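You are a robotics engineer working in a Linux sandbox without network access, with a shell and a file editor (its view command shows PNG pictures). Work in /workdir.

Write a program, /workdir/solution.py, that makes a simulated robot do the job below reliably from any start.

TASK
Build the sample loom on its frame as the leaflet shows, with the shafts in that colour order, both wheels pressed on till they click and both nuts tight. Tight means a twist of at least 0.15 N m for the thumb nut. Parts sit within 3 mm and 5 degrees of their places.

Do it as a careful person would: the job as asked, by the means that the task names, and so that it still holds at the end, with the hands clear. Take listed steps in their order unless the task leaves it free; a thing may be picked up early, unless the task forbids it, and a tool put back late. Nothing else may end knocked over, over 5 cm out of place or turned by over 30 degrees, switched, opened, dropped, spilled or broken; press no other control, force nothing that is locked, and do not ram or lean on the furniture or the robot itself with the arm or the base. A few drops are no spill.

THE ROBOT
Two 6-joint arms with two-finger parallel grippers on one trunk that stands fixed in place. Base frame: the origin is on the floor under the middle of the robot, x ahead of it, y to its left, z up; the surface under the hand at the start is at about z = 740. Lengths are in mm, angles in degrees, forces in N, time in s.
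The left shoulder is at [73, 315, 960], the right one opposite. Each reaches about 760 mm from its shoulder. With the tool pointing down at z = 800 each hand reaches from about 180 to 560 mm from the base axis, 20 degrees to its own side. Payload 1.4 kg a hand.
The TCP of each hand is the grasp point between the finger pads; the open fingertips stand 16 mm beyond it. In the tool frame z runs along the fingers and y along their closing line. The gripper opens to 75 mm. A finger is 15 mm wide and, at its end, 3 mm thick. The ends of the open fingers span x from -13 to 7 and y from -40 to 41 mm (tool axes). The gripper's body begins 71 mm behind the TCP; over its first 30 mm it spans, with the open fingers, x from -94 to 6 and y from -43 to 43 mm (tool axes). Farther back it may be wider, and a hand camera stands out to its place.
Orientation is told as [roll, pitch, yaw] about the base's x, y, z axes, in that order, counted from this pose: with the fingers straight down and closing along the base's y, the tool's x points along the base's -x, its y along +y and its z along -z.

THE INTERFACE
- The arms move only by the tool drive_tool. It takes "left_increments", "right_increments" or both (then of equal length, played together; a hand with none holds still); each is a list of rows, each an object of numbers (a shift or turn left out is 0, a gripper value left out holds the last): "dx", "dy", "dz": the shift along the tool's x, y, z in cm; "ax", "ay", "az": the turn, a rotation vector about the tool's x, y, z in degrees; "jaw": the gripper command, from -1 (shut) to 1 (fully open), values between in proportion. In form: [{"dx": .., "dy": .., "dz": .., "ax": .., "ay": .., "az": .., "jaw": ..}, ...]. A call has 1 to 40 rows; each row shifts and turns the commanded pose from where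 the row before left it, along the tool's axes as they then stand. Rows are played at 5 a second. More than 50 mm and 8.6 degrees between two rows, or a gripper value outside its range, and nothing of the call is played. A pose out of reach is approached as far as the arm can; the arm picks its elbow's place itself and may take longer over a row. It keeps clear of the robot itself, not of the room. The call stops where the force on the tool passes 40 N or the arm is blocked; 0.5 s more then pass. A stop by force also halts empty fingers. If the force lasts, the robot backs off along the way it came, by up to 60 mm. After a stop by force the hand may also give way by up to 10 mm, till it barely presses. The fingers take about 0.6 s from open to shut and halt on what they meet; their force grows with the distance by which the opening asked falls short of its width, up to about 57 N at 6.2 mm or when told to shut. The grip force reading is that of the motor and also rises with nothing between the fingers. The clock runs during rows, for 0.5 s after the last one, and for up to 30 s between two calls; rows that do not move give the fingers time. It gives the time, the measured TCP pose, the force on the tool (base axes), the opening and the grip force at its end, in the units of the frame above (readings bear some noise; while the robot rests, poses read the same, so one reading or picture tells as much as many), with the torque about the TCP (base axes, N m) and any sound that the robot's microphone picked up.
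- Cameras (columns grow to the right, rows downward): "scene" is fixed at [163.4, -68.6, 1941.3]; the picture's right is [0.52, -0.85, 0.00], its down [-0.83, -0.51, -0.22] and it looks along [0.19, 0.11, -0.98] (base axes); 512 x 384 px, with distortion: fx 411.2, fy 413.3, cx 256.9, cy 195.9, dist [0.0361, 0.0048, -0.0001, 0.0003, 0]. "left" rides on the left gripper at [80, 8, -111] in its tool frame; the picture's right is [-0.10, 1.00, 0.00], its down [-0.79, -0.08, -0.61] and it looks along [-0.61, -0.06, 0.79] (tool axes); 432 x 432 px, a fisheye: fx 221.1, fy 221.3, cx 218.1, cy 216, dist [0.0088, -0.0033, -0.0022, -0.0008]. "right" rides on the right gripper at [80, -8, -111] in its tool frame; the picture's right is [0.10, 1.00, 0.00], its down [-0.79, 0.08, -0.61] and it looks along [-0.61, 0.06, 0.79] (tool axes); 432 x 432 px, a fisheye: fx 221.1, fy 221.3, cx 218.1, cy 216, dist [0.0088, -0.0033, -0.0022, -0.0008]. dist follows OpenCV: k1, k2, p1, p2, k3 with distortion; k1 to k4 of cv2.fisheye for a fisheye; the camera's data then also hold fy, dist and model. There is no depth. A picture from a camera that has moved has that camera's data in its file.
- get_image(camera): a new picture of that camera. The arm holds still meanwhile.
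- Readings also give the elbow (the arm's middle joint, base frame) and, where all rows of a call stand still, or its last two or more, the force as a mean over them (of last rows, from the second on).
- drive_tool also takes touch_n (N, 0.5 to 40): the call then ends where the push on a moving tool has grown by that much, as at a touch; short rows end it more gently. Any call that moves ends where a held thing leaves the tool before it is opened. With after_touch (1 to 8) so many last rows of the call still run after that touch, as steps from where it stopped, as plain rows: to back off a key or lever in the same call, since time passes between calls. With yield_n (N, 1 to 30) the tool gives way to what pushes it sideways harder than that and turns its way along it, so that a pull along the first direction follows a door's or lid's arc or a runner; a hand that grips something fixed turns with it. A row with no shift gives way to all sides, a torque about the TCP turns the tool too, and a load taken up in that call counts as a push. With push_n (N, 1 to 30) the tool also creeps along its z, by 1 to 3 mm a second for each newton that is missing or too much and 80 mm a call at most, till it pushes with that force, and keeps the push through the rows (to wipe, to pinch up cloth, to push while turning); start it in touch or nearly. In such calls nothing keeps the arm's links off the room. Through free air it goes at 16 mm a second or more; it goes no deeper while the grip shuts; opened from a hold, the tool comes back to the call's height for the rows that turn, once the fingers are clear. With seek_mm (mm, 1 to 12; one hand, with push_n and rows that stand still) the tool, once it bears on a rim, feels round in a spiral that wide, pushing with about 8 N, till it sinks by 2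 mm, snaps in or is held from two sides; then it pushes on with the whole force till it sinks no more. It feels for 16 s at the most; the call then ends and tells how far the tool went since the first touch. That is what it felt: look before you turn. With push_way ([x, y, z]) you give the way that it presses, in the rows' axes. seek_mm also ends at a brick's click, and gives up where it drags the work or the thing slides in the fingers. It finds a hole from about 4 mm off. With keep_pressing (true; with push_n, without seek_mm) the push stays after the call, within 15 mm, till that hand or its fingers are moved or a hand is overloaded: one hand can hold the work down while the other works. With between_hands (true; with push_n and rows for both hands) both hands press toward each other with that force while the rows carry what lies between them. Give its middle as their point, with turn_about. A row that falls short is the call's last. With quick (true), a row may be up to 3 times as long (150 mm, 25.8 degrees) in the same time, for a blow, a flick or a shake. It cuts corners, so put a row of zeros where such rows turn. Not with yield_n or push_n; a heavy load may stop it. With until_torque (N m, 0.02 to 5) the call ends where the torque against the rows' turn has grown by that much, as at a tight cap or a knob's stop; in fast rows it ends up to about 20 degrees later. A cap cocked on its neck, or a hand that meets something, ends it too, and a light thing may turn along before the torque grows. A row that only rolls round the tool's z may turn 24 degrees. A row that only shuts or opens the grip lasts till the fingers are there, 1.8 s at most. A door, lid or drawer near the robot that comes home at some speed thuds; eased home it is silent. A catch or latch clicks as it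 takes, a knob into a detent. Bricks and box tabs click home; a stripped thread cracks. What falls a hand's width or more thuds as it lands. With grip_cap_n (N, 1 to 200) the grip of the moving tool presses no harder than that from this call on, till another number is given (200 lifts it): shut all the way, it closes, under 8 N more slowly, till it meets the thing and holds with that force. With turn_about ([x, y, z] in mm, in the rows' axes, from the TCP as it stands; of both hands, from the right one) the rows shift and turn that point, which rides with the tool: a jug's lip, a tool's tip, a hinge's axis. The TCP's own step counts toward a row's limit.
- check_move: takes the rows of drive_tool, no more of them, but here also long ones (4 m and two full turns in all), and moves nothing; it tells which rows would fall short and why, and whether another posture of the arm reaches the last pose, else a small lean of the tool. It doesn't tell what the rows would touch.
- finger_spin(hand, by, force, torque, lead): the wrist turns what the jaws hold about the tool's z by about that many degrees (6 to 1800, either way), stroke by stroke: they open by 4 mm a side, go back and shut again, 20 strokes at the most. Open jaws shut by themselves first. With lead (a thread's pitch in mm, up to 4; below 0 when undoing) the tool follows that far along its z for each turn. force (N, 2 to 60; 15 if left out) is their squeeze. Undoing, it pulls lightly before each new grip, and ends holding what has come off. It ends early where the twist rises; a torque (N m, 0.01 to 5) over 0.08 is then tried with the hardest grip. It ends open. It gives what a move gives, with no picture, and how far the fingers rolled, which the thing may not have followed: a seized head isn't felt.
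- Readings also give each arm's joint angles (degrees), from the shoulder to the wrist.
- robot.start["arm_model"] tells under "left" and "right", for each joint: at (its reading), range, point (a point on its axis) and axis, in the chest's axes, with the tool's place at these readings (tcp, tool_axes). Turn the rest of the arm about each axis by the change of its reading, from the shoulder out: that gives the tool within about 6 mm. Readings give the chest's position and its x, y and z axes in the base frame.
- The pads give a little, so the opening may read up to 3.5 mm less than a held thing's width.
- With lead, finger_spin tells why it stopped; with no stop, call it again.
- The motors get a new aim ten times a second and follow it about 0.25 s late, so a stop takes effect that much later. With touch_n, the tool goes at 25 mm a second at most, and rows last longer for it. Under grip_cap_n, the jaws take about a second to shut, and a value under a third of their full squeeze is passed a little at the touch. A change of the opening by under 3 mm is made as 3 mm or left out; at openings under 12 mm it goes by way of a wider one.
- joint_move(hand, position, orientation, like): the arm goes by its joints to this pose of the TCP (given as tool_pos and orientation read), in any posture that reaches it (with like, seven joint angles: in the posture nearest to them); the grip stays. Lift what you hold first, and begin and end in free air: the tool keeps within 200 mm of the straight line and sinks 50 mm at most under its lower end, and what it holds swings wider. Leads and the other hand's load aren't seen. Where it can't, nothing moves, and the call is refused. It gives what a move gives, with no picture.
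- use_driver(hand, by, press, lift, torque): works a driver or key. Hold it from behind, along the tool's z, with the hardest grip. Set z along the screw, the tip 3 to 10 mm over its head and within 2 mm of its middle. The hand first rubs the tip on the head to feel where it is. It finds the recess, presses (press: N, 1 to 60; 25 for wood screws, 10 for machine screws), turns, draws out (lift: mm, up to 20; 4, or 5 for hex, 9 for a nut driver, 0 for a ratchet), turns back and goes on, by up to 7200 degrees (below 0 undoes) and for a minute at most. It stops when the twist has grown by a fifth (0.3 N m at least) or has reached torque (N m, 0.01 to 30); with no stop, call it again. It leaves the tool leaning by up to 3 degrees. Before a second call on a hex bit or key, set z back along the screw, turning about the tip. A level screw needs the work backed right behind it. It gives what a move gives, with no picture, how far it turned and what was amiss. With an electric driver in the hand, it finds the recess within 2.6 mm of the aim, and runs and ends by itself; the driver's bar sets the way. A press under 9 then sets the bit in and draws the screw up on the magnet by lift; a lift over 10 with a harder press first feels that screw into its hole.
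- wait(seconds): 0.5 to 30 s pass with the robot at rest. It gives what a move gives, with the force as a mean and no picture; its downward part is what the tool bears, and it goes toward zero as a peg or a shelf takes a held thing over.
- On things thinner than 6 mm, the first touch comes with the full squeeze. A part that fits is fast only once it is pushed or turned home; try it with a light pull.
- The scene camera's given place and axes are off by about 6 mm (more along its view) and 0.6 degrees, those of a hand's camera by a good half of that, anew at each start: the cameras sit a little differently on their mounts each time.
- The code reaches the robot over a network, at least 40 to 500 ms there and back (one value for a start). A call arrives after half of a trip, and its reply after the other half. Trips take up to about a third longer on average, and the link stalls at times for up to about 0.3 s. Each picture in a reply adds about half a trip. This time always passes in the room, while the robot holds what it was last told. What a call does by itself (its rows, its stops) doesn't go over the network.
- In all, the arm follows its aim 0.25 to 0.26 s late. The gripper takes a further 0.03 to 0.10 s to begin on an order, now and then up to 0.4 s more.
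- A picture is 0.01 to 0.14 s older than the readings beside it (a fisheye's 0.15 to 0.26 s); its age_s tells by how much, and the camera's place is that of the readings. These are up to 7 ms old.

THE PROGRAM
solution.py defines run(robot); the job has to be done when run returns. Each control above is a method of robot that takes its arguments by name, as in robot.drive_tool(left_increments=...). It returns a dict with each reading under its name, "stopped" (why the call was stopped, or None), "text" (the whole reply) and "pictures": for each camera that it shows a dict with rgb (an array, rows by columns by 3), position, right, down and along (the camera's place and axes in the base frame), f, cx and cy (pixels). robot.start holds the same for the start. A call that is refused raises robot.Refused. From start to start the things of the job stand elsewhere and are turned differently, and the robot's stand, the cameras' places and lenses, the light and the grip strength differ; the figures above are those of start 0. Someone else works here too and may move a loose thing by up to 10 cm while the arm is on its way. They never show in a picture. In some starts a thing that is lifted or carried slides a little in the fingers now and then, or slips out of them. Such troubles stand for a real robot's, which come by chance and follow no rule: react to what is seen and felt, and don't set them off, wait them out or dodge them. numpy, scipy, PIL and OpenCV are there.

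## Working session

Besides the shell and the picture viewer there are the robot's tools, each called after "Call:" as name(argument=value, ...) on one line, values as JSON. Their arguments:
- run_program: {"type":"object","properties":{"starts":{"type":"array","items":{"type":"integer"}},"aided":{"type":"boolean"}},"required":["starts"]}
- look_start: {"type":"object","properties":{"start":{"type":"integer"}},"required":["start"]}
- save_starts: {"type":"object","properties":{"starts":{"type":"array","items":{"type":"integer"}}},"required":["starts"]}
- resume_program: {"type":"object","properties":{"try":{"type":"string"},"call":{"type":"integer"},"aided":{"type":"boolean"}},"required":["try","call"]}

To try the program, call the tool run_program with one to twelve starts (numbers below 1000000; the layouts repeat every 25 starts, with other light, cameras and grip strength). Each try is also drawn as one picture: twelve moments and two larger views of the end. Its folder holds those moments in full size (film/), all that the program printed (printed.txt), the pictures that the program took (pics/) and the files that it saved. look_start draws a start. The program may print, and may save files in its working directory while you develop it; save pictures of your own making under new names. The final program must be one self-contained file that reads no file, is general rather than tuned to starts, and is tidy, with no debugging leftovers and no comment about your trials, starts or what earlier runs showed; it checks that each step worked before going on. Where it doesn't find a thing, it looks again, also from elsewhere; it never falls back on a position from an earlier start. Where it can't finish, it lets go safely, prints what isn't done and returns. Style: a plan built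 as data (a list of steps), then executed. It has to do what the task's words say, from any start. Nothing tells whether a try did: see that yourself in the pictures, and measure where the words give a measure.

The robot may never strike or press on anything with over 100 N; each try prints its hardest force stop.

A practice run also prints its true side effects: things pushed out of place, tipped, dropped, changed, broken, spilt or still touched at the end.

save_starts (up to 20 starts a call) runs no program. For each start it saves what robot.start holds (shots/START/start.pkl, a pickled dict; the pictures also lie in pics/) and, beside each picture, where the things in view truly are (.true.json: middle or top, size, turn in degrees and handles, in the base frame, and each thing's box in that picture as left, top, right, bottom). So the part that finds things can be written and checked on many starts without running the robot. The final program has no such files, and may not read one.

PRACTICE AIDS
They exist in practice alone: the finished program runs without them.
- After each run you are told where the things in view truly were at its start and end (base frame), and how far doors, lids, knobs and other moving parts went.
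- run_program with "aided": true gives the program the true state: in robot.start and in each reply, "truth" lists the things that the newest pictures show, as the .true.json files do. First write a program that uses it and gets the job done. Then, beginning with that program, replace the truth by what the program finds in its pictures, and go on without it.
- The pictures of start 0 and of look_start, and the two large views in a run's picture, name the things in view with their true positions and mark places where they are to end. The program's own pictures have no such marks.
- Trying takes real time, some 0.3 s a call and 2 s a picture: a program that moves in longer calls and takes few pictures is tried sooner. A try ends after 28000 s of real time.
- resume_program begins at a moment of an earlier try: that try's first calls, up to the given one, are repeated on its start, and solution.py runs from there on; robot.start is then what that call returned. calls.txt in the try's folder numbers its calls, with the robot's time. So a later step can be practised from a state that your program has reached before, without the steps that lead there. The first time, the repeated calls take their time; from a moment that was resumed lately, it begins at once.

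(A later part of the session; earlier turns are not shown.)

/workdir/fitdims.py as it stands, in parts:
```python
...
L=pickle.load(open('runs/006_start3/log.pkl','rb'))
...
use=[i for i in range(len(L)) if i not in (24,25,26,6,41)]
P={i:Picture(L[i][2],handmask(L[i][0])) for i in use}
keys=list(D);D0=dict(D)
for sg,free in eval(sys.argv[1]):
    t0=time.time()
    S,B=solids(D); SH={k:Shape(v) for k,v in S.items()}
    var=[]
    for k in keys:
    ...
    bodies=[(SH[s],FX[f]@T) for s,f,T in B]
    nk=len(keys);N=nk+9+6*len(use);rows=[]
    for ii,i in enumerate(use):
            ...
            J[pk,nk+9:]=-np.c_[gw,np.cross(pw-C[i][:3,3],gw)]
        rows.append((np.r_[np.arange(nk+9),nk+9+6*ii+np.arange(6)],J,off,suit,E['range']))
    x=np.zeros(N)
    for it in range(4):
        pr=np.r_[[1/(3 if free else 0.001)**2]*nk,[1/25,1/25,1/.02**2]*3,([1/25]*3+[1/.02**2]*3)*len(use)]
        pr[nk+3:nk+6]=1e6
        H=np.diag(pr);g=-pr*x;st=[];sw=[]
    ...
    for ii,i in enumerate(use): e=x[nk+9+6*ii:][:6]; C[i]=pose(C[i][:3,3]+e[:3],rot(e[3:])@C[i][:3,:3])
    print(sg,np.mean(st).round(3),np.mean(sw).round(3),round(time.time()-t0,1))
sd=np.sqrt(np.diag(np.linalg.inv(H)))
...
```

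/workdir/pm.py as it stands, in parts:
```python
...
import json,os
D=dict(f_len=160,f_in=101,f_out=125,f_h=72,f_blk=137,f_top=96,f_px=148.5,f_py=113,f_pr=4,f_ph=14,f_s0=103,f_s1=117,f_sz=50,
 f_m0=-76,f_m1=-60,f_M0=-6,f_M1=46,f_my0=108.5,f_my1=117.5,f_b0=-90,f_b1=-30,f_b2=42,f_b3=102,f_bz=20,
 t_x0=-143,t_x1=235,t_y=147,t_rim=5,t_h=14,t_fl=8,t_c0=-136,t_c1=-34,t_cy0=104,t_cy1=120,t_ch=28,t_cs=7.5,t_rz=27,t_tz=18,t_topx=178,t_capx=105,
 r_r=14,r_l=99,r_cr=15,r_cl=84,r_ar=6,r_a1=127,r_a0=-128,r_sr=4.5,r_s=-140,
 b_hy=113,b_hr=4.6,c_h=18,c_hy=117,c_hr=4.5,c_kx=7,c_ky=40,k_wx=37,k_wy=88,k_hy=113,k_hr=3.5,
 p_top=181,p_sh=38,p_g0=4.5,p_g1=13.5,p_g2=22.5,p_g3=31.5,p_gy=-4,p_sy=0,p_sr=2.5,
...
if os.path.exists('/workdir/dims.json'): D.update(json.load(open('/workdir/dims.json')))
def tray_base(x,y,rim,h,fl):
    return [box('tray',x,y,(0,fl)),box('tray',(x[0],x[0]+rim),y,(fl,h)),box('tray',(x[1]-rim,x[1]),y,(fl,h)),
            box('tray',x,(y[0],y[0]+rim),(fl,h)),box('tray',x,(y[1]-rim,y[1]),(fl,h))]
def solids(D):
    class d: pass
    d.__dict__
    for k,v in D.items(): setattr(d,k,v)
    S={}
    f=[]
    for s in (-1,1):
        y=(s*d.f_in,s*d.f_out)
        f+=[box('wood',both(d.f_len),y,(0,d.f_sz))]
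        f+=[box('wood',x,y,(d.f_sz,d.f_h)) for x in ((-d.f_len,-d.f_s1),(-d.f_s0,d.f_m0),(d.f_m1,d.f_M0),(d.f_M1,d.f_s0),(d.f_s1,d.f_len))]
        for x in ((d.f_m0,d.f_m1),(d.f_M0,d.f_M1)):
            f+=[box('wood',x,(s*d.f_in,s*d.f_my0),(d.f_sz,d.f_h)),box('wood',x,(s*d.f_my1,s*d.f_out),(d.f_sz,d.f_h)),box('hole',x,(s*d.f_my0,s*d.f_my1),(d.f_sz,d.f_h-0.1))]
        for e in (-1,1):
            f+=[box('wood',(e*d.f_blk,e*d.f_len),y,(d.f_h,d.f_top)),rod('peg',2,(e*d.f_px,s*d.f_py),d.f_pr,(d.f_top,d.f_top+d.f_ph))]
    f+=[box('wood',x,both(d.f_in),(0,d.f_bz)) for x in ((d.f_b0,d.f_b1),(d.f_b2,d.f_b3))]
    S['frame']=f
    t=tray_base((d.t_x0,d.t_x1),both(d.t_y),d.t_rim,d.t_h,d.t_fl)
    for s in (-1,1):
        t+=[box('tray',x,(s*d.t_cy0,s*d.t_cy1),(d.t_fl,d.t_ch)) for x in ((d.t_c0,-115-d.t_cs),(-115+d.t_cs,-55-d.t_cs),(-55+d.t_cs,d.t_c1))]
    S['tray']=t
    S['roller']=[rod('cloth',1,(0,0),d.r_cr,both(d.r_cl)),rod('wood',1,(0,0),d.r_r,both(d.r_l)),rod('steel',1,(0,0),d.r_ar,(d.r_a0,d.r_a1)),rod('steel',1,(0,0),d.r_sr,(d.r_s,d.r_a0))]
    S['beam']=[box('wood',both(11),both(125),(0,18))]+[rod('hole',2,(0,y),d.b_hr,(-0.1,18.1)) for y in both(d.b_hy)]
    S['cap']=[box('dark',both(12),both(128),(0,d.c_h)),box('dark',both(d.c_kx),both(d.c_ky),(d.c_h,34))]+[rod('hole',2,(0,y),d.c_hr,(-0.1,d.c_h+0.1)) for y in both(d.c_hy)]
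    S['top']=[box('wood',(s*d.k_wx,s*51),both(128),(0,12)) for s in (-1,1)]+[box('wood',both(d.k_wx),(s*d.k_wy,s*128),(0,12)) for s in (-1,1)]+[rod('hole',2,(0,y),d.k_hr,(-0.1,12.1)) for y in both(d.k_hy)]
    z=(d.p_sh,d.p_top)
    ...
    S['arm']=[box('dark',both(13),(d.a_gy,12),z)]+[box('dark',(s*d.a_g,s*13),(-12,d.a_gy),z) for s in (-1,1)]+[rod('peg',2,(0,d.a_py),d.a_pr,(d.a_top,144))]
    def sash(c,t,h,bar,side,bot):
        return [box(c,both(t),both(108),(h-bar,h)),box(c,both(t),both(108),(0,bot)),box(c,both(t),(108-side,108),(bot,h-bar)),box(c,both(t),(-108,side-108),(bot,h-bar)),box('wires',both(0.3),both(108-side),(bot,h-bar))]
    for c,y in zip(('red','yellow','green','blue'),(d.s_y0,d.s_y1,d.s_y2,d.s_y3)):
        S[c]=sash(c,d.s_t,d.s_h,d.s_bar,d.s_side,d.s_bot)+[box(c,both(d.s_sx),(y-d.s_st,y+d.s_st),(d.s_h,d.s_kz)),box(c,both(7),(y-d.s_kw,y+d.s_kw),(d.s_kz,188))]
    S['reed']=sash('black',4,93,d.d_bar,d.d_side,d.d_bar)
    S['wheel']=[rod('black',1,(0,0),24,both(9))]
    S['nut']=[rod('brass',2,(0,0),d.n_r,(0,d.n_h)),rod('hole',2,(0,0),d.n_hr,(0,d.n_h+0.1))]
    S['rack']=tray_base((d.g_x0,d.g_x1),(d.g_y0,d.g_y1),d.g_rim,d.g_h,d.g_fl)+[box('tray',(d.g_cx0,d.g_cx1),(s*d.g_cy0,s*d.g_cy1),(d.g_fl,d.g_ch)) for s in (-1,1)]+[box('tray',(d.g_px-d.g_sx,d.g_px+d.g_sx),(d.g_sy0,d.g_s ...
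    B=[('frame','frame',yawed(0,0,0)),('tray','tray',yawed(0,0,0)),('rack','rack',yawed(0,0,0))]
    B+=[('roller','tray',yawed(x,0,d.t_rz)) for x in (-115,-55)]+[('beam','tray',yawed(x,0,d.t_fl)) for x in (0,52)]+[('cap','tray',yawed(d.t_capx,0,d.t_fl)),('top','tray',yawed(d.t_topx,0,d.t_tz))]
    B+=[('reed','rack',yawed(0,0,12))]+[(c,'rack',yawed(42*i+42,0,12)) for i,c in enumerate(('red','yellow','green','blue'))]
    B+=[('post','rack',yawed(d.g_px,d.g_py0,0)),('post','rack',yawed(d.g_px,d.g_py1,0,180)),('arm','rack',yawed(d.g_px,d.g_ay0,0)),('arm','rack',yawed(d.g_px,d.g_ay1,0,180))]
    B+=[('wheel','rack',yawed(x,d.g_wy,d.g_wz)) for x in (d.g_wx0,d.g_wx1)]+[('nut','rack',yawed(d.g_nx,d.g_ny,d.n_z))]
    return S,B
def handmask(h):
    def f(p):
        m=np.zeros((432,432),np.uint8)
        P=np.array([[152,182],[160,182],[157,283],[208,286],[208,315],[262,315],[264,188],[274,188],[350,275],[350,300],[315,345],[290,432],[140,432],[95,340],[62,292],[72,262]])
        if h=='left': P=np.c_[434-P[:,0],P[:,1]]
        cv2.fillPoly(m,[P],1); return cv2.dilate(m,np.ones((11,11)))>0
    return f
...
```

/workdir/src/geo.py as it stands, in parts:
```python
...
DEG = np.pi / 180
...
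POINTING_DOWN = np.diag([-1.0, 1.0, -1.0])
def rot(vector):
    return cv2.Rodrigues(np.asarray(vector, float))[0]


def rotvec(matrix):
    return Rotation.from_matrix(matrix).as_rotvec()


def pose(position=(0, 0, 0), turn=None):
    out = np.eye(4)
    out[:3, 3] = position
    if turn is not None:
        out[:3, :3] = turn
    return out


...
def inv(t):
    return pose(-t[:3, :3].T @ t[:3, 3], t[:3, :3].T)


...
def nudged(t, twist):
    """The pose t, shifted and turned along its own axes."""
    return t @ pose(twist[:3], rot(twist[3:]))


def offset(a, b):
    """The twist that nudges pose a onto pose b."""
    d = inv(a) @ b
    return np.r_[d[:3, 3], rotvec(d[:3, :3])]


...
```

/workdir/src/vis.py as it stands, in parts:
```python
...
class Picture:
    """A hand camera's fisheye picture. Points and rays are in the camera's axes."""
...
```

View /workdir/v/a.png

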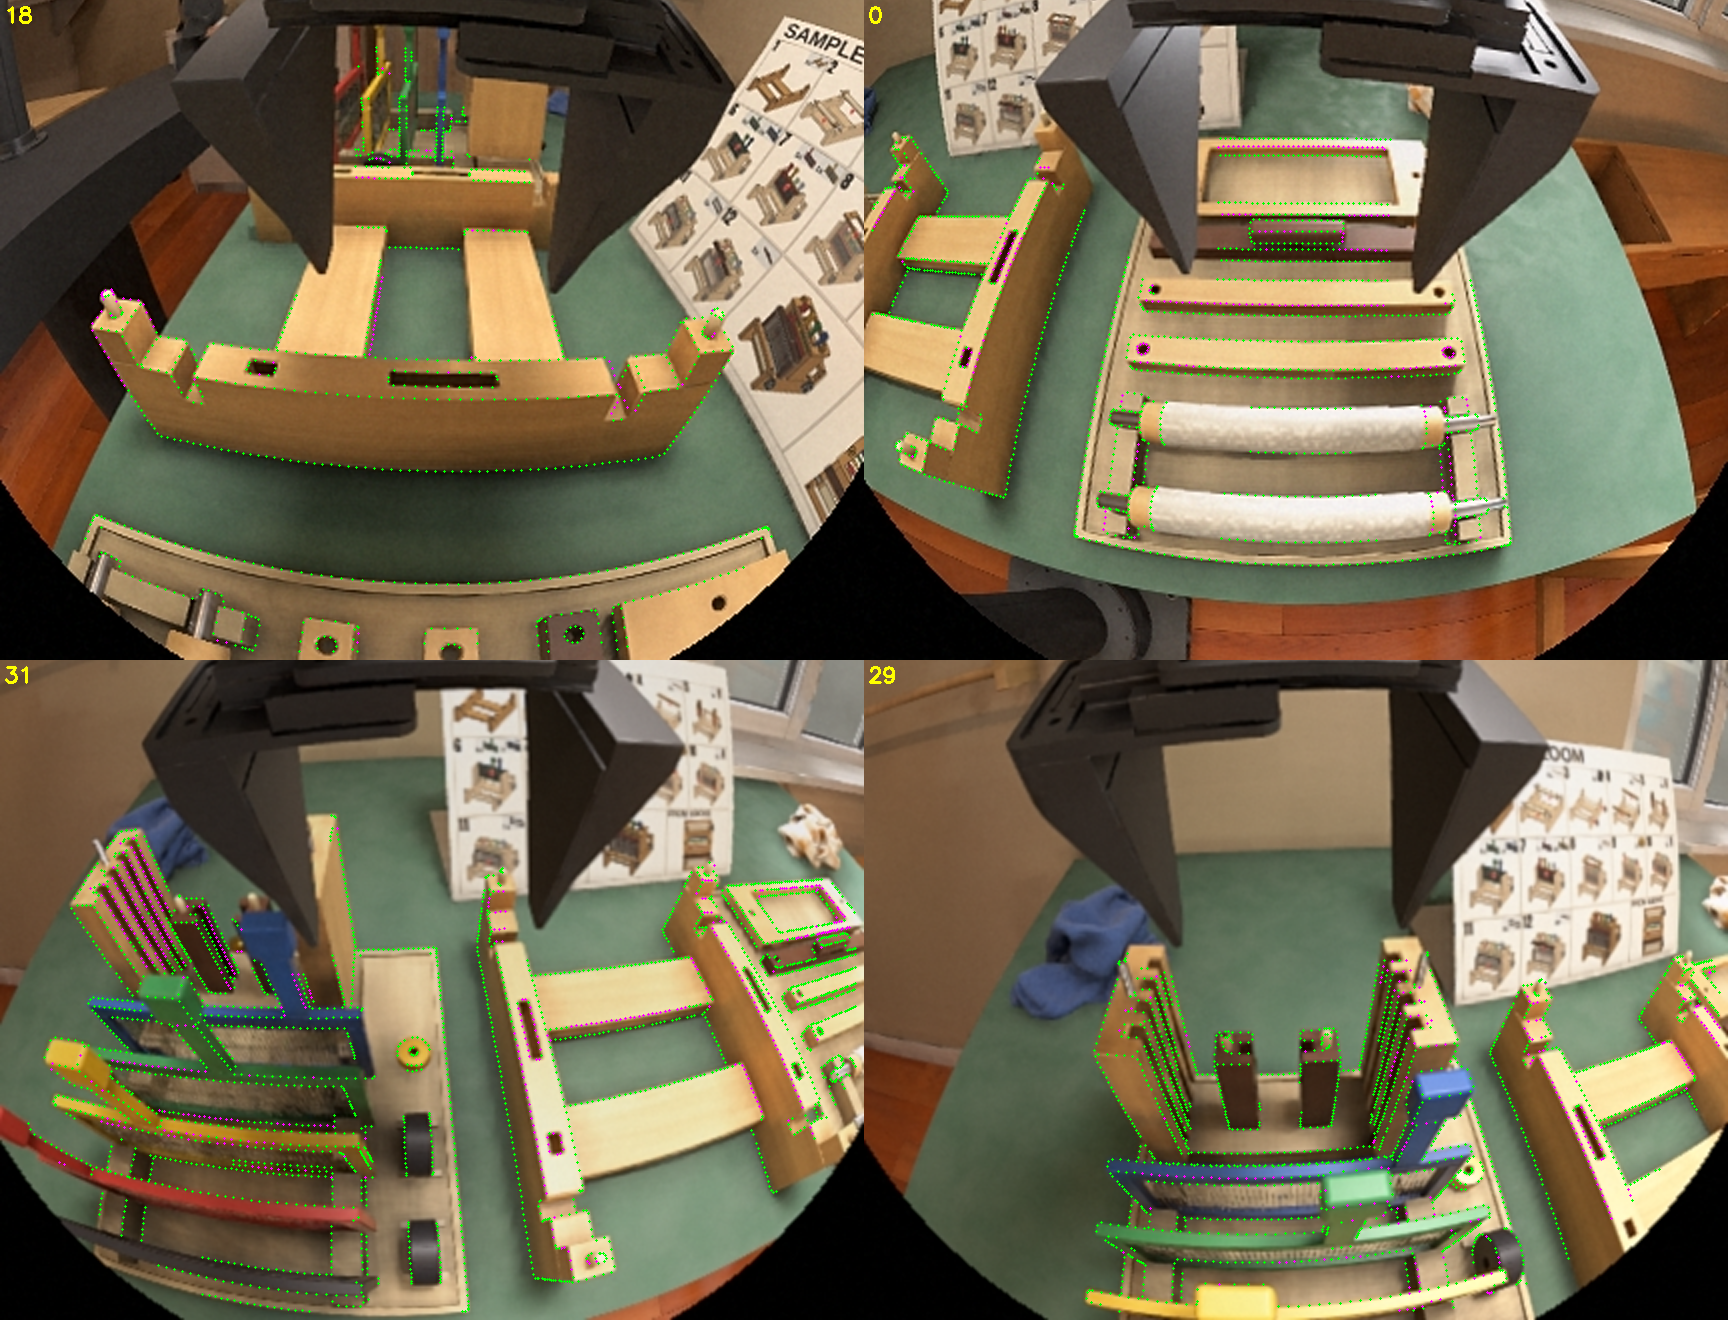

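```bash
cd /workdir; python3 - <<'EOF'
import re
s=open('pm.py').read()
s=s.replace("D=dict(f_len=160,","D=dict(f_z0=0,t_z0=0,f_len=160,")
s=s.replace("box('tray',x,y,(0,fl))","box('tray',x,y,(z0,fl))").replace("def tray_base(x,y,rim,h,fl)","def tray_base(x,y,rim,h,fl,z0)").replace("d.t_h,d.t_fl)","d.t_h,d.t_fl,d.t_z0)").replace("d.g_h,d.g_fl)","d.g_h,d.g_fl,d.t_z0)")
s=s.replace("y,(0,d.f_sz))","y,(d.f_z0,d.f_sz))").replace("(0,d.f_bz)","(d.f_z0,d.f_bz)")
open('pm.py','w').write(s)
s=open('fitdims.py').read()
s=s.replace("P={i:Picture(L[i][2],handmask(L[i][0])) for i in use}","""K=np.zeros((2,4))
def lens(i):
    p=dict(L[i][2]);k=K[int(L[i][0]=='right')];p['f']+=k[0];p['fy']+=k[0];p['cx']+=k[1];p['cy']+=k[2];p['dist']=p['dist']+np.array([k[3]/200,0,0,0]);return p
KNOWN=dict(t_fl=8,t_rz=27,t_tz=18,g_wz=32,t_topx=178,t_capx=105,g_px=246,g_py0=88,g_py1=-77,g_ay0=33,g_ay1=-22,g_wx0=21,g_wy=-140,g_fl=8)
D.update(KNOWN)""")
s=s.replace("    t0=time.time()\n","    t0=time.time()\n    P={i:Picture(lens(i),handmask(L[i][0])) for i in use}\n")
s=s.replace("N=nk+9+6*len(use)","N=nk+9+6*len(use)+8")
s=s.replace("        rows.append((np.r_[np.arange(nk+9),nk+9+6*ii+np.arange(6)],J,","        q=E['pixel']-P[i].centre;qn=(q*E['normal']).sum(1);J=np.c_[J,qn/221,E['normal'],qn*(q*q).sum(1)/221**2/200]\n        rows.append((np.r_[np.arange(nk+9),nk+9+6*ii+np.arange(6),N-8+4*(L[i][0]=='right')+np.arange(4)],J,")
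s=s.replace("*len(use)]\n","*len(use),[1/4]*8]\n        pr[[keys.index(k) for k in KNOWN]]=1e6\n")
s=s.replace("    print(sg,","    K+=x[-8:].reshape(2,4)\n    print(K.round(2).ravel(),sg,")
open('fitdims.py','w').write(s)
EOF
python3 fitdims.py "[(2.5,1),(2,1),(1.5,1),(1.2,1),(1,1),(1,1),(.8,1),(.8,1),(.8,1),(.8,1)]"
```

```text
[-0.06  0.17 -0.58 -0.27 -0.21 -0.12 -0.26 -0.17] 2.5 1.01 0.859 5.2
[ 0.25  0.63 -0.69 -0.38  0.18 -0.01 -0.14 -0.18] 2 0.851 0.836 5.1
[ 0.3   0.41 -0.44 -0.25  0.44  0.27 -0.18 -0.16] 1.5 0.673 0.808 5.0
[ 0.29  0.34 -0.09 -0.23  0.4   0.35 -0.04 -0.05] 1.2 0.553 0.787 4.9
[ 0.25  0.5   0.02 -0.26  0.37  0.29  0.02  0.01] 1 0.468 0.773 5.1
[ 0.24  0.54 -0.   -0.28  0.37  0.21 -0.07 -0.06] 1 0.462 0.772 5.2
[ 0.23  0.5   0.03 -0.28  0.32  0.36 -0.11 -0.07] 0.8 0.4 0.754 4.9
[ 0.21  0.49  0.04 -0.28  0.28  0.38 -0.17 -0.1 ] 0.8 0.4 0.753 4.9
[ 0.18  0.52  0.07 -0.26  0.29  0.36 -0.15 -0.09] 0.8 0.399 0.753 4.9
[ 0.14  0.53  0.   -0.26  0.27  0.39 -0.21 -0.09] 0.8 0.398 0.754 5.0
f_z0=4.2  t_z0=-1.1?  f_len=159.6  f_in=100.8  f_out=124.8  f_h=75.0  f_blk=138.1  f_top=100.1  f_px=148.6  f_py=112.8  f_pr=3.1  f_ph=14.0?  f_s0=103.8  f_s1=118.0  f_sz=52.0?  f_m0=-77.2?  f_m1=-62.2?  f_M0=-7.1?  f_M1=43.6?  f_my0=108.5  f_my1=117.4  f_b0=-89.2  f_b1=-29.7  f_b2=41.9  f_b3=100.9  f_bz=24.5  t_x0=-146.4  t_x1=238.3?  t_y=150.1  t_rim=5.7  t_h=12.0  t_fl=8.0  t_c0=-138.5?  t_c1=-36.1  t_cy0=105.3  t_cy1=120.9  t_ch=29.9  t_cs=6.3  t_rz=27.0  t_tz=18.0  t_topx=178.0  t_capx=105.0  r_r=13.6  r_l=101.8  r_cr=15.2  r_cl=87.1  r_ar=5.4  r_a1=127.0  r_a0=-126.1?  r_sr=2.9  r_s=-139.6?  b_hy=113.1  b_hr=4.3  c_h=17.8  c_hy=117.0?  c_hr=4.1  c_kx=6.0  c_ky=38.2?  k_wx=37.9  k_wy=87.2  k_hy=113.0?  k_hr=3.8?  p_top=181.1  p_sh=36.3?  p_g0=4.6  p_g1=13.5  p_g2=22.8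  p_g3=31.7  p_gy=5.6?  p_sy=-0.1  p_sr=2.0  a_top=131.0  a_sh=37.2?  a_g=4.4  a_gy=3.8?  a_py=3.9  a_pr=2.8  s_t=3.8  s_h=100.1  s_bar=13.4  s_side=11.9  s_bot=22.4?  s_st=7.9  s_sx=3.7  s_kz=164.1?  s_kw=12.0  s_y0=66.4  s_y1=22.0  s_y2=-21.9  s_y3=-65.8  d_bar=13.9?  d_side=12.2?  g_x0=-27.1  g_x1=303.2?  g_y0=-167.3  g_y1=123.4  g_rim=6.1?  g_h=11.8?  g_fl=8.0  g_cx0=-17.2?  g_cx1=185.0?  g_cy0=80.2  g_cy1=99.9  g_ch=37.7  g_px=246.0  g_py0=88.0  g_py1=-77.0  g_ay0=33.0  g_ay1=-22.0  g_sx=32.8  g_sy0=-94.9?  g_sy1=106.5?  g_sh=35.4?  g_wx0=21.0  g_wx1=101.2  g_wy=-140.0  g_wz=32.0  g_nx=183.0?  g_ny=-140.2  n_r=13.2  n_h=11.0?  n_z=12.5?  n_hr=3.5  w_hr=5.0?
frame [ 431.9 -101.2  740. ] -0.1
tray [ 404. -446.  740.] -0.04
rack [284.7 239.3 740. ] -1.02
```

```bash
cd /workdir; cat > src/kin.py <<'EOF'
from geo import *

# ---------------------------------------------------------------- the arms' kinematics
SIDE = {"left": -1, "right": 1}
JOINT_MIN = np.array([-148, -88, 2, -88, 2, -118]) * DEG
JOINT_MAX = np.array([173, 118, 175, 88, 178, 118]) * DEG
SHOULDER_OUT, UPPER_ARM, FOREARM, WRIST = 20.0, 264.0, (245.0, 60.0), 74.0
FLANGE_TO_TOOL = pose((166.3, 0, -44), [[0, 0, 1], [0, 1, 0], [-1, 0, 0]])


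def arm_base(hand):
    return np.array([60.0, -300.0 * SIDE[hand], 960.0])


def link_poses(hand, q):
    """The pose of each link, at its joint, and last that of the tool."""
    s = SIDE[hand]
    steps = [(arm_base(hand), Z * s * q[0]), (X * SHOULDER_OUT, Y * q[1]), (Z * UPPER_ARM, Y * (q[2] - np.pi / 2)),
             (X * FOREARM[0] + Z * FOREARM[1], Y * q[3]), (X * WRIST, Z * s * (np.pi / 2 - q[4])), (X * 0, X * s * q[5])]
    links = [np.eye(4)]
    for position, turn in steps:
        links.append(links[-1] @ pose(position, rot(turn)))
    return links[1:] + [links[-1] @ FLANGE_TO_TOOL]


def forward(hand, q):
    return link_poses(hand, q)[-1]


def jacobian(hand, q):
    """The tool's shift and turn, in base axes, for each joint."""
    *links, tool = link_poses(hand, q)
    s = SIDE[hand]
    axes = np.array([link[:3, :3] @ a for link, a in zip(links, (Z * s, Y, Y, Y, -Z * s, X * s))])
    return np.c_[np.cross(axes, tool[:3, 3] - np.array([link[:3, 3] for link in links])), axes].T


def inverse(hand, tool):
    """Joint angles for a tool pose, and the margin left to the arm's limits (degrees; below 0 is out of reach)."""
    s = SIDE[hand]
    flange = tool @ inv(FLANGE_TO_TOOL)
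    wrist = flange[:3, 3] - arm_base(hand)
    heading = np.arctan2(wrist[1], wrist[0])
    turn = rot(-Z * heading) @ flange[:3, :3]
    pitch, swing = np.arctan2(-turn[2, 0], turn[0, 0]), np.arcsin(np.clip(turn[1, 0], -1, 1))
    roll = np.arctan2(-turn[1, 2], turn[1, 1])
    out, up = np.hypot(*wrist[:2]) - SHOULDER_OUT - WRIST * np.cos(pitch), wrist[2] + WRIST * np.sin(pitch)
    span, fore = np.hypot(out, up), np.hypot(*FOREARM)
    bend = np.arccos(np.clip((span ** 2 - UPPER_ARM ** 2 - fore ** 2) / (2 * UPPER_ARM * fore), -1, 1))
    shoulder = np.arctan2(out, up) - np.arctan2(fore * np.sin(bend), UPPER_ARM + fore * np.cos(bend))
    elbow = bend + np.arctan2(FOREARM[1], FOREARM[0])
    q = np.array([s * heading, shoulder, elbow, pitch + np.pi / 2 - shoulder - elbow, np.pi / 2 - s * swing, s * roll])
    return q, min((q - JOINT_MIN).min() / DEG, (JOINT_MAX - q).min() / DEG, (UPPER_ARM + fore - span) / 2)
EOF
rm kin.py; cat > reach.py <<'EOF'
import sys; sys.path.insert(0,'/workdir/src')
from kin import *
import pickle
s=pickle.load(open('shots/0/start.pkl','rb'))
for h in SIDE:
    q=np.delete(s[h+'_joint angles'],2)*DEG; T=forward(h,q); print(T[:3,3].round(1),s[h+'_tool_pos'],(inverse(h,T)[0]-q).round(5))
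def tool(p,yaw,tilt,side=0):
    # yaw about z; tilt about the closing axis (positive: fingers point away from the camera side)
    return pose(p,rot(Y*-side*DEG)@rot(Z*yaw*DEG)@rot(Y*-tilt*DEG)@POINTING_DOWN)
print('far beam: smallest |lean| with margin>2, for grip offsets; (pitch 0 / 5 / 10)')
for fx,fy in [(434,15),(434,-35),(434,-85),(434,-135),(434,-185),(484,-35),(484,-85),(484,-135)]:
    for h in SIDE:
        out=[]
        for gy in (-100,-50,0,50,100):
            o=[]
            for side in (0,5,10):
                best=None
                for t in sorted(range(-90,91,5),key=abs):
                    for yaw in (90,-90):
                        if best is None and inverse(h,tool((fx+149,fy+gy,872),yaw,t,side))[1]>2: best=f'{"+" if yaw>0 else "-"}{t:+d}'
                o.append(best or '.')
            out.append('/'.join(o).ljust(15))
        print(fx,fy,h[0],*out)
EOF
python3 reach.py
```

```text
[201.4 517.2 985.5] [201.3, 517.5, 985.3] [ 0.  0. -0.  0.  0.  0.]
[268.5 -41.6 985.8] [268.6, -41.6, 985.9] [ 0.  0. -0.  0.  0. -0.]
far beam: smallest |lean| with margin>2, for grip offsets; (pitch 0 / 5 / 10)
434 15 l -+70/-+65/-+55  -+65/+-40/+-30  +-45/+-30/+-20  +-40/+-20/+-5   +-35/+-15/++0  
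434 15 r --35/--20/--5   --40/--25/--15  --45/--35/--25  ++65/++60/++55  ++75/++70/++65 
434 -35 l -+80/-+75/-+70  -+70/-+65/-+55  -+65/+-40/+-30  +-45/+-30/+-20  +-40/+-20/+-5  
434 -35 r --35/--10/-+0   --35/--20/--5   --40/--25/--15  --45/--35/--25  ++65/++60/++55 
434 -85 l ././.           -+80/-+75/-+70  -+70/-+65/-+55  -+65/+-40/+-30  +-45/+-30/+-20 
434 -85 r ./-+0/++0       --35/--10/-+0   --35/--20/--5   --40/--25/--15  --45/--35/--25 
434 -135 l ././.           ././.           -+80/-+75/-+70  -+70/-+65/-+55  -+65/+-40/+-30 
434 -135 r ./-+0/++0       ./-+0/++0       --35/--10/-+0   --35/--20/--5   --40/--25/--15 
434 -185 l ././.           ././.           ././.           -+80/-+75/-+70  -+70/-+65/-+55 
434 -185 r ./++0/++0       ./-+0/++0       ./-+0/++0       --35/--10/-+0   --35/--20/--5  
484 -35 l ././.           ././.           -+85/-+80/-+75  -+80/-+80/-+70  -+85/-+80/-+70 
484 -35 r ././.           ++85/++80/++70  ++80/++80/++70  ++85/++80/++75  ./++85/++80    
484 -85 l ././.           ././.           ././.           -+85/-+80/-+75  -+80/-+80/-+70 
484 -85 r ././.           ././.           ++85/++80/++70  ++80/++80/++70  ++85/++80/++75 
484 -135 l ././.           ././.           ././.           ././.           -+85/-+80/-+75 
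484 -135 r ././.           ././.           ././.           ++85/++80/++70  ++80/++80/++70 
```

```bash
cd /workdir; cat > build.py <<'EOF'
import sys,re
out=[]
for i,f in enumerate(sys.argv[1:]):
    s=open(f if '/' in f or f.endswith('.py') else f'src/{f}.py').read()
    s=re.sub(r'^from \w+ import \*\n','',s,flags=re.M)
    out.append(s.strip('\n'))
open('solution.py','w').write('\n\n\n'.join(out)+'\n')
EOF
cat > e1.py <<'EOF'
import pickle
def ori(T): return Rotation.from_matrix(T[:3,:3]@POINTING_DOWN.T).as_euler('xyz',degrees=True).tolist()
def row(a,b):
    d=offset(a,b); return dict(zip(('dx','dy','dz','ax','ay','az'),np.r_[d[:3]/10,d[3:]/DEG].tolist()))
def run(robot):
    LOG=[];rng=np.random.default_rng(0)
    T={'right':pose((450,-250,900),rot(Y*-30*DEG)@POINTING_DOWN),'left':pose((400,400,1050),rot(Y*-60*DEG)@POINTING_DOWN)}
    q0={}
    for h in T:
        r=robot.joint_move(hand=h,position=T[h][:3,3].tolist(),orientation=ori(T[h])); q0[h]=inverse(h,T[h])[0]
    LOG.append((dict(q0),r))
    seq=list(np.arange(1,11)*0.2)+[2,2]+list(2-np.arange(1,21)*0.2)+[-2]+list(-2+np.arange(1,15)*0.3)
    seq=[np.ones(6)*s for s in seq]+[rng.uniform(-3,3,6) for _ in range(25)]
    for s in seq:
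        q={h:q0[h]+s*DEG for h in T}; N={h:forward(h,q[h]) for h in T}
        rows={h+'_increments':[row(nudged(T[h],offset(T[h],N[h])*k/2),nudged(T[h],offset(T[h],N[h])*(k+1)/2)) for k in range(2)] for h in T}
        r=robot.drive_tool(**rows); T=N
        LOG.append((q,r))
    print(r['text'])
    pickle.dump(LOG,open('log.pkl','wb'))
EOF
python3 build.py geo kin e1.py
```

```text
(no output)
```

Call:
run_program(starts=[3,28])

```text
start 3: the program ran to its end; ended at 90 s after 74 calls; force stops 0; side effects: none; picture: runs/007_start3/film.png
truly, at the start (base frame, mm): heddle shaft middle [326.0, 240.0, 846.0], turned -91.0 degrees; heddle shaft middle [368.0, 239.0, 846.0], turned -91.0 degrees; heddle shaft middle [410.0, 238.0, 846.0], turned -91.0 degrees; heddle shaft middle [452.0, 238.0, 846.0], turned -91.0 degrees; reed middle [284.0, 240.0, 798.0], turned -91.0 degrees; castle post middle [531.0, 324.0, 848.0], turned -91.0 degrees; beater arm middle [531.0, 269.0, 818.0], turned -91.0 degrees; castle post middle [529.0, 159.0, 848.0], turned 89.0 degrees; beater arm middle [530.0, 214.0, 818.0], turned 89.0 degrees; apron roller middle [289.0, -451.0, 767.0], turned -180.0 degrees; cross beam middle [404.0, -445.0, 757.0], turned -90.0 degrees; apron roller middle [349.0, -451.0, 767.0], turned -180.0 degrees; cross beam middle [456.0, -445.0, 757.0], turned -90.0 degrees; beater cap middle [509.0, -445.0, 765.0], turned -90.0 degrees; castle top middle [582.0, -445.0, 764.0], turned -90.0 degrees; ratchet wheel middle [303.0, 100.0, 772.0], turned -1.0 degrees
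truly, at the end (base frame, mm): heddle shaft middle [326.0, 240.0, 846.0], turned -91.0 degrees; heddle shaft middle [368.0, 239.0, 846.0], turned -91.0 degrees; heddle shaft middle [410.0, 238.0, 846.0], turned -91.0 degrees; heddle shaft middle [452.0, 238.0, 846.0], turned -91.0 degrees; reed middle [284.0, 240.0, 798.0], turned -91.0 degrees; castle post middle [531.0, 324.0, 848.0], turned -91.0 degrees; beater arm middle [531.0, 269.0, 818.0], turned -91.0 degrees; castle post middle [529.0, 159.0, 848.0], turned 89.0 degrees; beater arm middle [530.0, 214.0, 818.0], turned 89.0 degrees; apron roller middle [289.0, -451.0, 767.0], turned -180.0 degrees; cross beam middle [404.0, -445.0, 757.0], turned -90.0 degrees; apron roller middle [349.0, -451.0, 767.0], turned -180.0 degrees; cross beam middle [456.0, -445.0, 757.0], turned -90.0 degrees; beater cap middle [509.0, -445.0, 765.0], turned -90.0 degrees; castle top middle [582.0, -445.0, 764.0], turned -90.0 degrees; ratchet wheel middle [303.0, 100.0, 772.0], turned -1.0 degrees
time_s: 90.2
left_tool_pos: [404.6, 403.2, 1048.3]
left_orientation: [-3.6, -58.5, 4.1]
left_wrist_force: [-0.8, -0.5, -1.7]
left_torque: [0.02, 0.01, 0.04]
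left_gripper_width: 74.9
left_gripper_force: 0.0
left_joint angles: [-25.0, -18.7, 0.0, 121.6, 21.1, 68.7, -11.5]
left_elbow: [1.2, 273.0, 1210.0]
right_tool_pos: [453.8, -251.8, 895.9]
right_orientation: [0.5, -28.5, -1.8]
right_wrist_force: [-2.1, -0.5, 0.4]
right_torque: [-0.03, -0.03, 0.01]
right_gripper_width: 74.9
right_gripper_force: 0.1
right_joint angles: [7.7, 14.2, 0.0, 109.9, 27.6, 94.0, 8.4]
right_elbow: [143.9, -289.3, 1216.0]
left joints allow a turn about the tool's z of: [110.0, -130.0]
right joints allow a turn about the tool's z of: [110.0, -130.0]
chest position: [-0.2, -0.1, 960.0]
chest axes: [[1.0, 0.0, 0.0], [0.0, 1.0, 0.0], [0.0, 0.0, 1.0]]

start 28: the program ran to its end; ended at 88 s after 74 calls; force stops 0; side effects: none; picture: runs/007_start28/film.png
truly, at the start (base frame, mm): heddle shaft middle [326.0, 240.0, 846.0], turned -91.0 degrees; heddle shaft middle [368.0, 239.0, 846.0], turned -91.0 degrees; heddle shaft middle [410.0, 238.0, 846.0], turned -91.0 degrees; heddle shaft middle [452.0, 238.0, 846.0], turned -91.0 degrees; reed middle [284.0, 240.0, 798.0], turned -91.0 degrees; castle post middle [531.0, 324.0, 848.0], turned -91.0 degrees; beater arm middle [531.0, 269.0, 818.0], turned -91.0 degrees; castle post middle [529.0, 159.0, 848.0], turned 89.0 degrees; beater arm middle [530.0, 214.0, 818.0], turned 89.0 degrees; apron roller middle [289.0, -451.0, 767.0], turned -180.0 degrees; cross beam middle [404.0, -445.0, 757.0], turned -90.0 degrees; apron roller middle [349.0, -451.0, 767.0], turned -180.0 degrees; cross beam middle [456.0, -445.0, 757.0], turned -90.0 degrees; beater cap middle [509.0, -445.0, 765.0], turned -90.0 degrees; castle top middle [582.0, -445.0, 764.0], turned -90.0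 degrees; ratchet wheel middle [303.0, 100.0, 772.0], turned -1.0 degrees
truly, at the end (base frame, mm): heddle shaft middle [326.0, 240.0, 846.0], turned -91.0 degrees; heddle shaft middle [368.0, 239.0, 846.0], turned -91.0 degrees; heddle shaft middle [410.0, 238.0, 846.0], turned -91.0 degrees; heddle shaft middle [452.0, 238.0, 846.0], turned -91.0 degrees; reed middle [284.0, 240.0, 798.0], turned -91.0 degrees; castle post middle [531.0, 324.0, 848.0], turned -91.0 degrees; beater arm middle [531.0, 269.0, 818.0], turned -91.0 degrees; castle post middle [529.0, 159.0, 848.0], turned 89.0 degrees; beater arm middle [530.0, 214.0, 818.0], turned 89.0 degrees; apron roller middle [289.0, -451.0, 767.0], turned -180.0 degrees; cross beam middle [404.0, -445.0, 757.0], turned -90.0 degrees; apron roller middle [349.0, -451.0, 767.0], turned -180.0 degrees; cross beam middle [456.0, -445.0, 757.0], turned -90.0 degrees; beater cap middle [509.0, -445.0, 765.0], turned -90.0 degrees; castle top middle [582.0, -445.0, 764.0], turned -90.0 degrees; ratchet wheel middle [303.0, 100.0, 772.0], turned -1.0 degrees
time_s: 88.0
left_tool_pos: [404.6, 402.1, 1049.4]
left_orientation: [-4.2, -58.6, 4.7]
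left_wrist_force: [-0.5, -0.6, -0.4]
left_torque: [0.04, -0.02, 0.02]
left_gripper_width: 75.0
left_gripper_force: 0.0
left_joint angles: [-24.8, -18.8, 0.0, 121.5, 21.2, 68.8, -11.1]
left_elbow: [1.1, 272.8, 1209.9]
right_tool_pos: [453.4, -248.5, 894.7]
right_orientation: [0.9, -28.8, -2.0]
right_wrist_force: [-1.2, 0.0, 0.1]
right_torque: [-0.01, -0.01, 0.02]
right_gripper_width: 75.0
right_gripper_force: 0.1
right_joint angles: [8.1, 14.0, 0.0, 110.5, 26.9, 93.9, 8.9]
right_elbow: [142.7, -288.1, 1215.9]
left joints allow a turn about the tool's z of: [110.0, -130.0]
right joints allow a turn about the tool's z of: [110.0, -130.0]
chest position: [-0.0, -0.1, 960.0]
chest axes: [[1.0, 0.0, 0.0], [0.0, 1.0, 0.0], [0.0, 0.0, 1.0]]
```

```bash
python3 -c "import matplotlib; print(matplotlib.__version__)"; ls -la --time-style=full-iso /workdir/runs/00[78]*/
```

```text
/workdir/runs/007_start28/:
total 1580
drwxr-xr-x 4 agent agent    4096 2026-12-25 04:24:16.925379454 +0000 .
drwxr-xr-x 8 agent agent    4096 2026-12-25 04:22:45.933375616 +0000 ..
-rw-r--r-- 1 agent agent    1537 1970-01-01 00:00:00.000000000 +0000 calls.txt
drwxr-xr-x 2 agent agent    4096 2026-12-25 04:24:16.913379454 +0000 film
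-rw-r--r-- 1 agent agent 1425263 1970-01-01 00:00:00.000000000 +0000 film.png
-rw-r--r-- 1 agent agent  155777 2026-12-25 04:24:07.539197043 +0000 log.pkl
drwxr-xr-x 2 agent agent    4096 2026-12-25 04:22:46.456347338 +0000 pics
-rw-r--r-- 1 agent agent     831 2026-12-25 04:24:07.536366890 +0000 printed.txt
-rw-r--r-- 1 agent agent    4869 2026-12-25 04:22:45.938851107 +0000 solution.py

/workdir/runs/007_start3/:
total 1604
drwxr-xr-x 4 agent agent    4096 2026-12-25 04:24:17.217379466 +0000 .
drwxr-xr-x 8 agent agent    4096 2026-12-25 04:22:45.933375616 +0000 ..
-rw-r--r-- 1 agent agent    1537 1970-01-01 00:00:00.000000000 +0000 calls.txt
drwxr-xr-x 2 agent agent    4096 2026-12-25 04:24:17.205379466 +0000 film
-rw-r--r-- 1 agent agent 1448744 1970-01-01 00:00:00.000000000 +0000 film.png
-rw-r--r-- 1 agent agent  155741 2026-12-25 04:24:08.434185823 +0000 log.pkl
drwxr-xr-x 2 agent agent    4096 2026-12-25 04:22:46.355795166 +0000 pics
-rw-r--r-- 1 agent agent     831 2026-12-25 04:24:08.431597171 +0000 printed.txt
-rw-r--r-- 1 agent agent    4869 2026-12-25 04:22:45.829227159 +0000 solution.pyTraceback (most recent call last):
  File "<string>", line 1, in <module>
    import matplotlib; print(matplotlib.__version__)
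    ^^^^^^^^^^^^^^^^^
ModuleNotFoundError: No module named 'matplotlib'
```

```bash
cd /workdir; cat > plot.py <<'EOF'
import cv2,numpy as np
COL=[(200,0,0),(0,0,220),(0,150,0),(0,140,255),(160,0,160),(120,120,0)]
def panel(series,title='',w=520,h=260,line=True):
    im=np.full((h,w,3),255,np.uint8)
    xs=np.concatenate([np.asarray(s[0],float) for s in series]);ys=np.concatenate([np.asarray(s[1],float) for s in series])
    x0,x1,y0,y1=xs.min(),xs.max()+1e-9,ys.min(),ys.max()+1e-9
    f=lambda x,y:(int(45+(x-x0)/(x1-x0)*(w-55)),int(h-20-(y-y0)/(y1-y0)*(h-40)))
    for y in np.linspace(y0,y1,5): cv2.line(im,f(x0,y),f(x1,y),(220,220,220)); cv2.putText(im,f'{y:.2f}',(0,f(x0,y)[1]+4),0,0.38,(0,0,0))
    for x in np.linspace(x0,x1,5): cv2.putText(im,f'{x:.1f}',(f(x,y0)[0]-18,h-4),0,0.38,(0,0,0))
    for s,c in zip(series,COL*3):
        p=[f(x,y) for x,y in zip(*s)]
        if line: cv2.polylines(im,[np.array(p)],False,c,1,cv2.LINE_AA)
        for q in p: cv2.circle(im,q,2,c,-1)
    cv2.putText(im,title,(50,13),0,0.45,(0,0,0));return im
def grid(ps,cols,out='v/a.png'):
    ps=list(ps)
    while len(ps)%cols: ps.append(ps[0]*0+255)
    cv2.imwrite(out,np.vstack([np.hstack(ps[i:i+cols]) for i in range(0,len(ps),cols)]))
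EOF
cat > a1.py <<'EOF'
import sys; sys.path.insert(0,'/workdir/src')
from kin import *
from plot import *
import pickle
def readq(h,r):
    q=np.delete(r[h+'_joint angles'],2)*DEG
    T=pose(r[h+'_tool_pos'],Rotation.from_euler('xyz',r[h+'_orientation'],degrees=True).as_matrix()@POINTING_DOWN);F=forward(h,q)
    e=np.r_[T[:3,3]-F[:3,3],rotvec(T[:3,:3]@F[:3,:3].T)];w=np.r_[[1/.1]*3,[1/(.04*DEG)]*3]
    A=np.vstack([jacobian(h,q)*w[:,None],np.eye(6)/(.04*DEG)])
    return q+np.linalg.lstsq(A,np.r_[e*w,np.zeros(6)],rcond=None)[0]
if __name__=='__main__':
    D=[]
    for f in ('007_start3','007_start28'):
        L=pickle.load(open(f'runs/{f}/log.pkl','rb'))
        for h in ('right','left'):
            qc=np.array([l[0][h] for l in L]);q=np.array([readq(h,l[1]) for l in L])
            tau=np.array([jacobian(h,a).T@np.r_[np.array(l[1][h+'_wrist_force'])/1000,l[1][h+'_torque']] for a,l in zip(q,L)])
            D.append(((qc-qc[0])/DEG,(q-qc[0])/DEG,tau))
            print(f,h,[round(np.polyfit((qc-q)[:,j],tau[:,j],1)[0],1) for j in range(6)])
    n=48
    grid([panel([(c[:n,j],q[:n,j]) for c,q,t in D],f'joint {j}: actual vs cmd') for j in range(6)]+[panel([(np.diff(q[n:,j]),(c-q)[n+1:,j]) for c,q,t in D],f'joint {j}: cmd-actual vs step',line=False) for j in range(6)],3)
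EOF
python3 a1.py
```

```text
007_start3 right [np.float64(-10.0), np.float64(-13.0), np.float64(-15.6), np.float64(-1.6), np.float64(2.5), np.float64(-2.2)]
007_start3 left [np.float64(-11.0), np.float64(-10.9), np.float64(-24.7), np.float64(-4.4), np.float64(1.9), np.float64(-2.3)]
007_start28 right [np.float64(-8.5), np.float64(-10.5), np.float64(-10.0), np.float64(-0.5), np.float64(2.5), np.float64(-1.7)]
007_start28 left [np.float64(-16.6), np.float64(-9.2), np.float64(-18.8), np.float64(-5.7), np.float64(3.7), np.float64(-3.5)]
```

View /workdir/v/a.png

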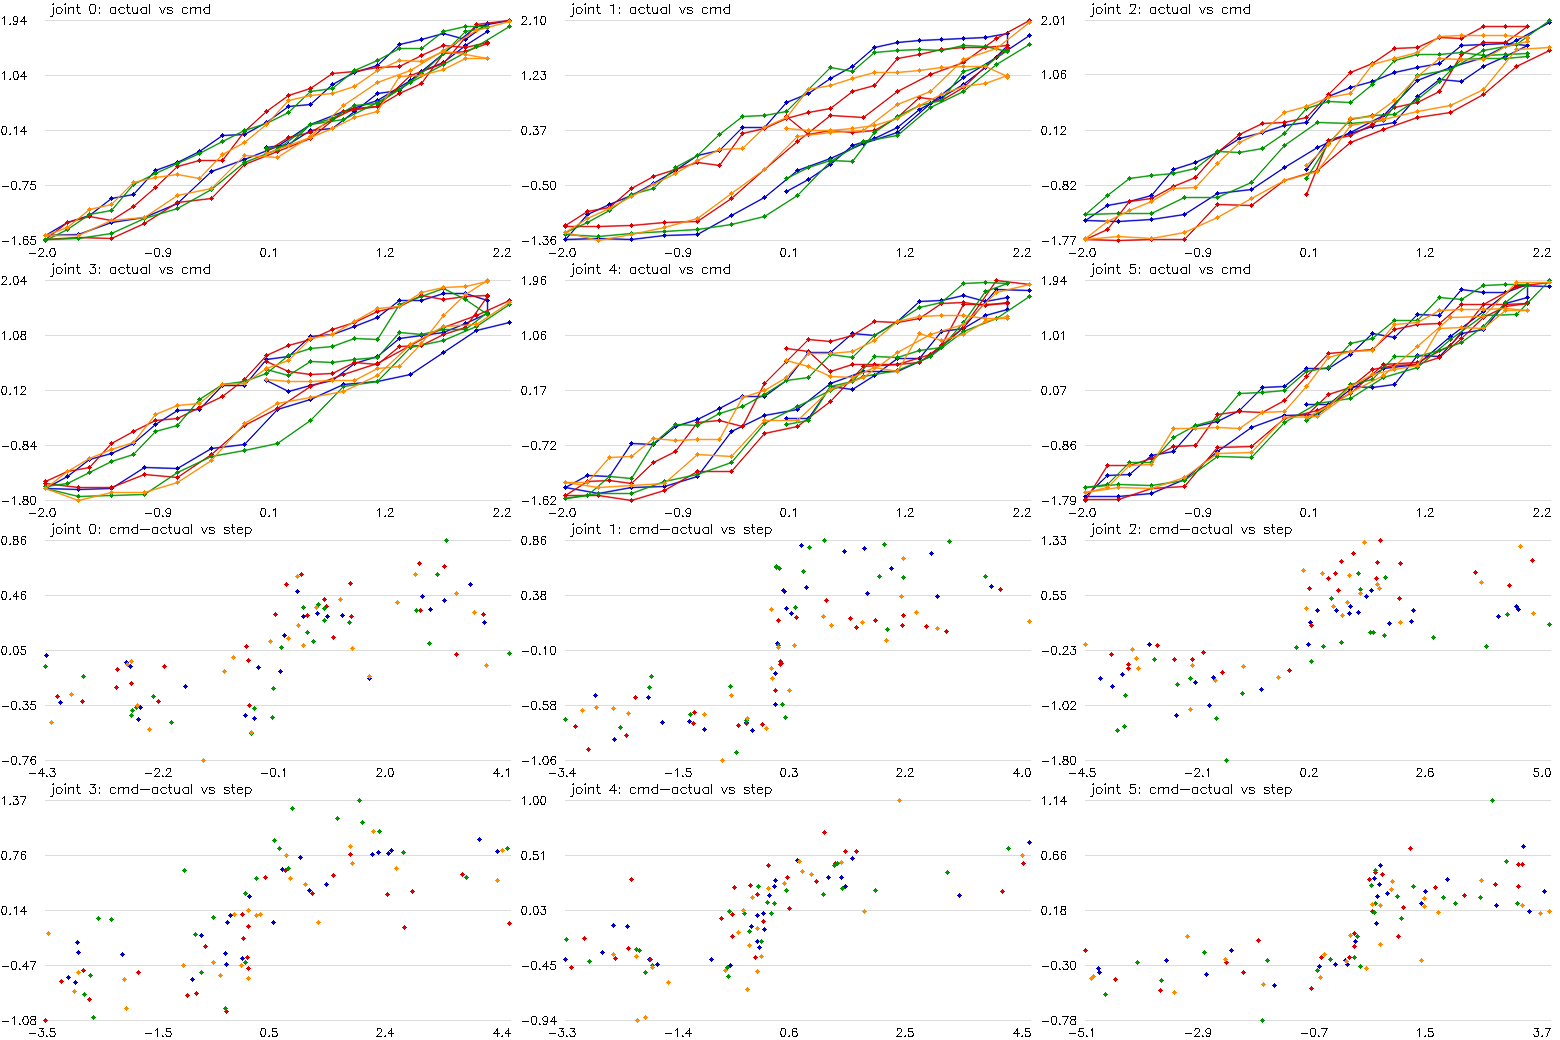

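```bash
cd /workdir; cat > e1.py <<'EOF'
import pickle
def ori(T): return Rotation.from_matrix(T[:3,:3]@POINTING_DOWN.T).as_euler('xyz',degrees=True).tolist()
def row(a,b):
    d=offset(a,b); return dict(zip(('dx','dy','dz','ax','ay','az'),np.r_[d[:3]/10,d[3:]/DEG].tolist()))
def run(robot):
    LOG=[];rng=np.random.default_rng(0)
    h='right';T=pose((450,-250,900),rot(Y*-30*DEG)@POINTING_DOWN)
    r=robot.joint_move(hand=h,position=T[:3,3].tolist(),orientation=ori(T)); q=inverse(h,T)[0]
    LOG.append((q,r,'jm'))
    def mv(dq,n,tag,**k):
        nonlocal T,q
        q=q+np.array(dq)*DEG;N=forward(h,q);d=offset(T,N)
        r=robot.drive_tool(right_increments=[row(nudged(T,d*i/n),nudged(T,d*(i+1)/n)) for i in range(n)],**k);T=N
        LOG.append((q,r,tag))
    for i in range(4): LOG.append((q,robot.wait(seconds=0.5),'wait'))
    for i in range(6): mv(np.zeros(6),1,'zero')
    mv(np.ones(6)*2,2,'big')
    for i in range(3): LOG.append((q,robot.wait(seconds=0.5),'wait'))
    for i in range(16): mv(np.ones(6)*0.03,1,'tiny')
    for i in range(3): mv(np.zeros(6),10,'zero10')
    for i in range(10): mv(np.ones(6)*0.5,10,'slow')
    for i in range(14): mv([0.1,0,0,0,0,0],1,'j0')
    for i in range(14): mv([0,0,0.1,0,0,0],1,'j2')
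    for i in range(14): mv([0,0,0,0,0.1,0],1,'j4')
    pickle.dump(LOG,open('log.pkl','wb'))
EOF
python3 build.py geo kin e1.py
```

```text
(no output)
```

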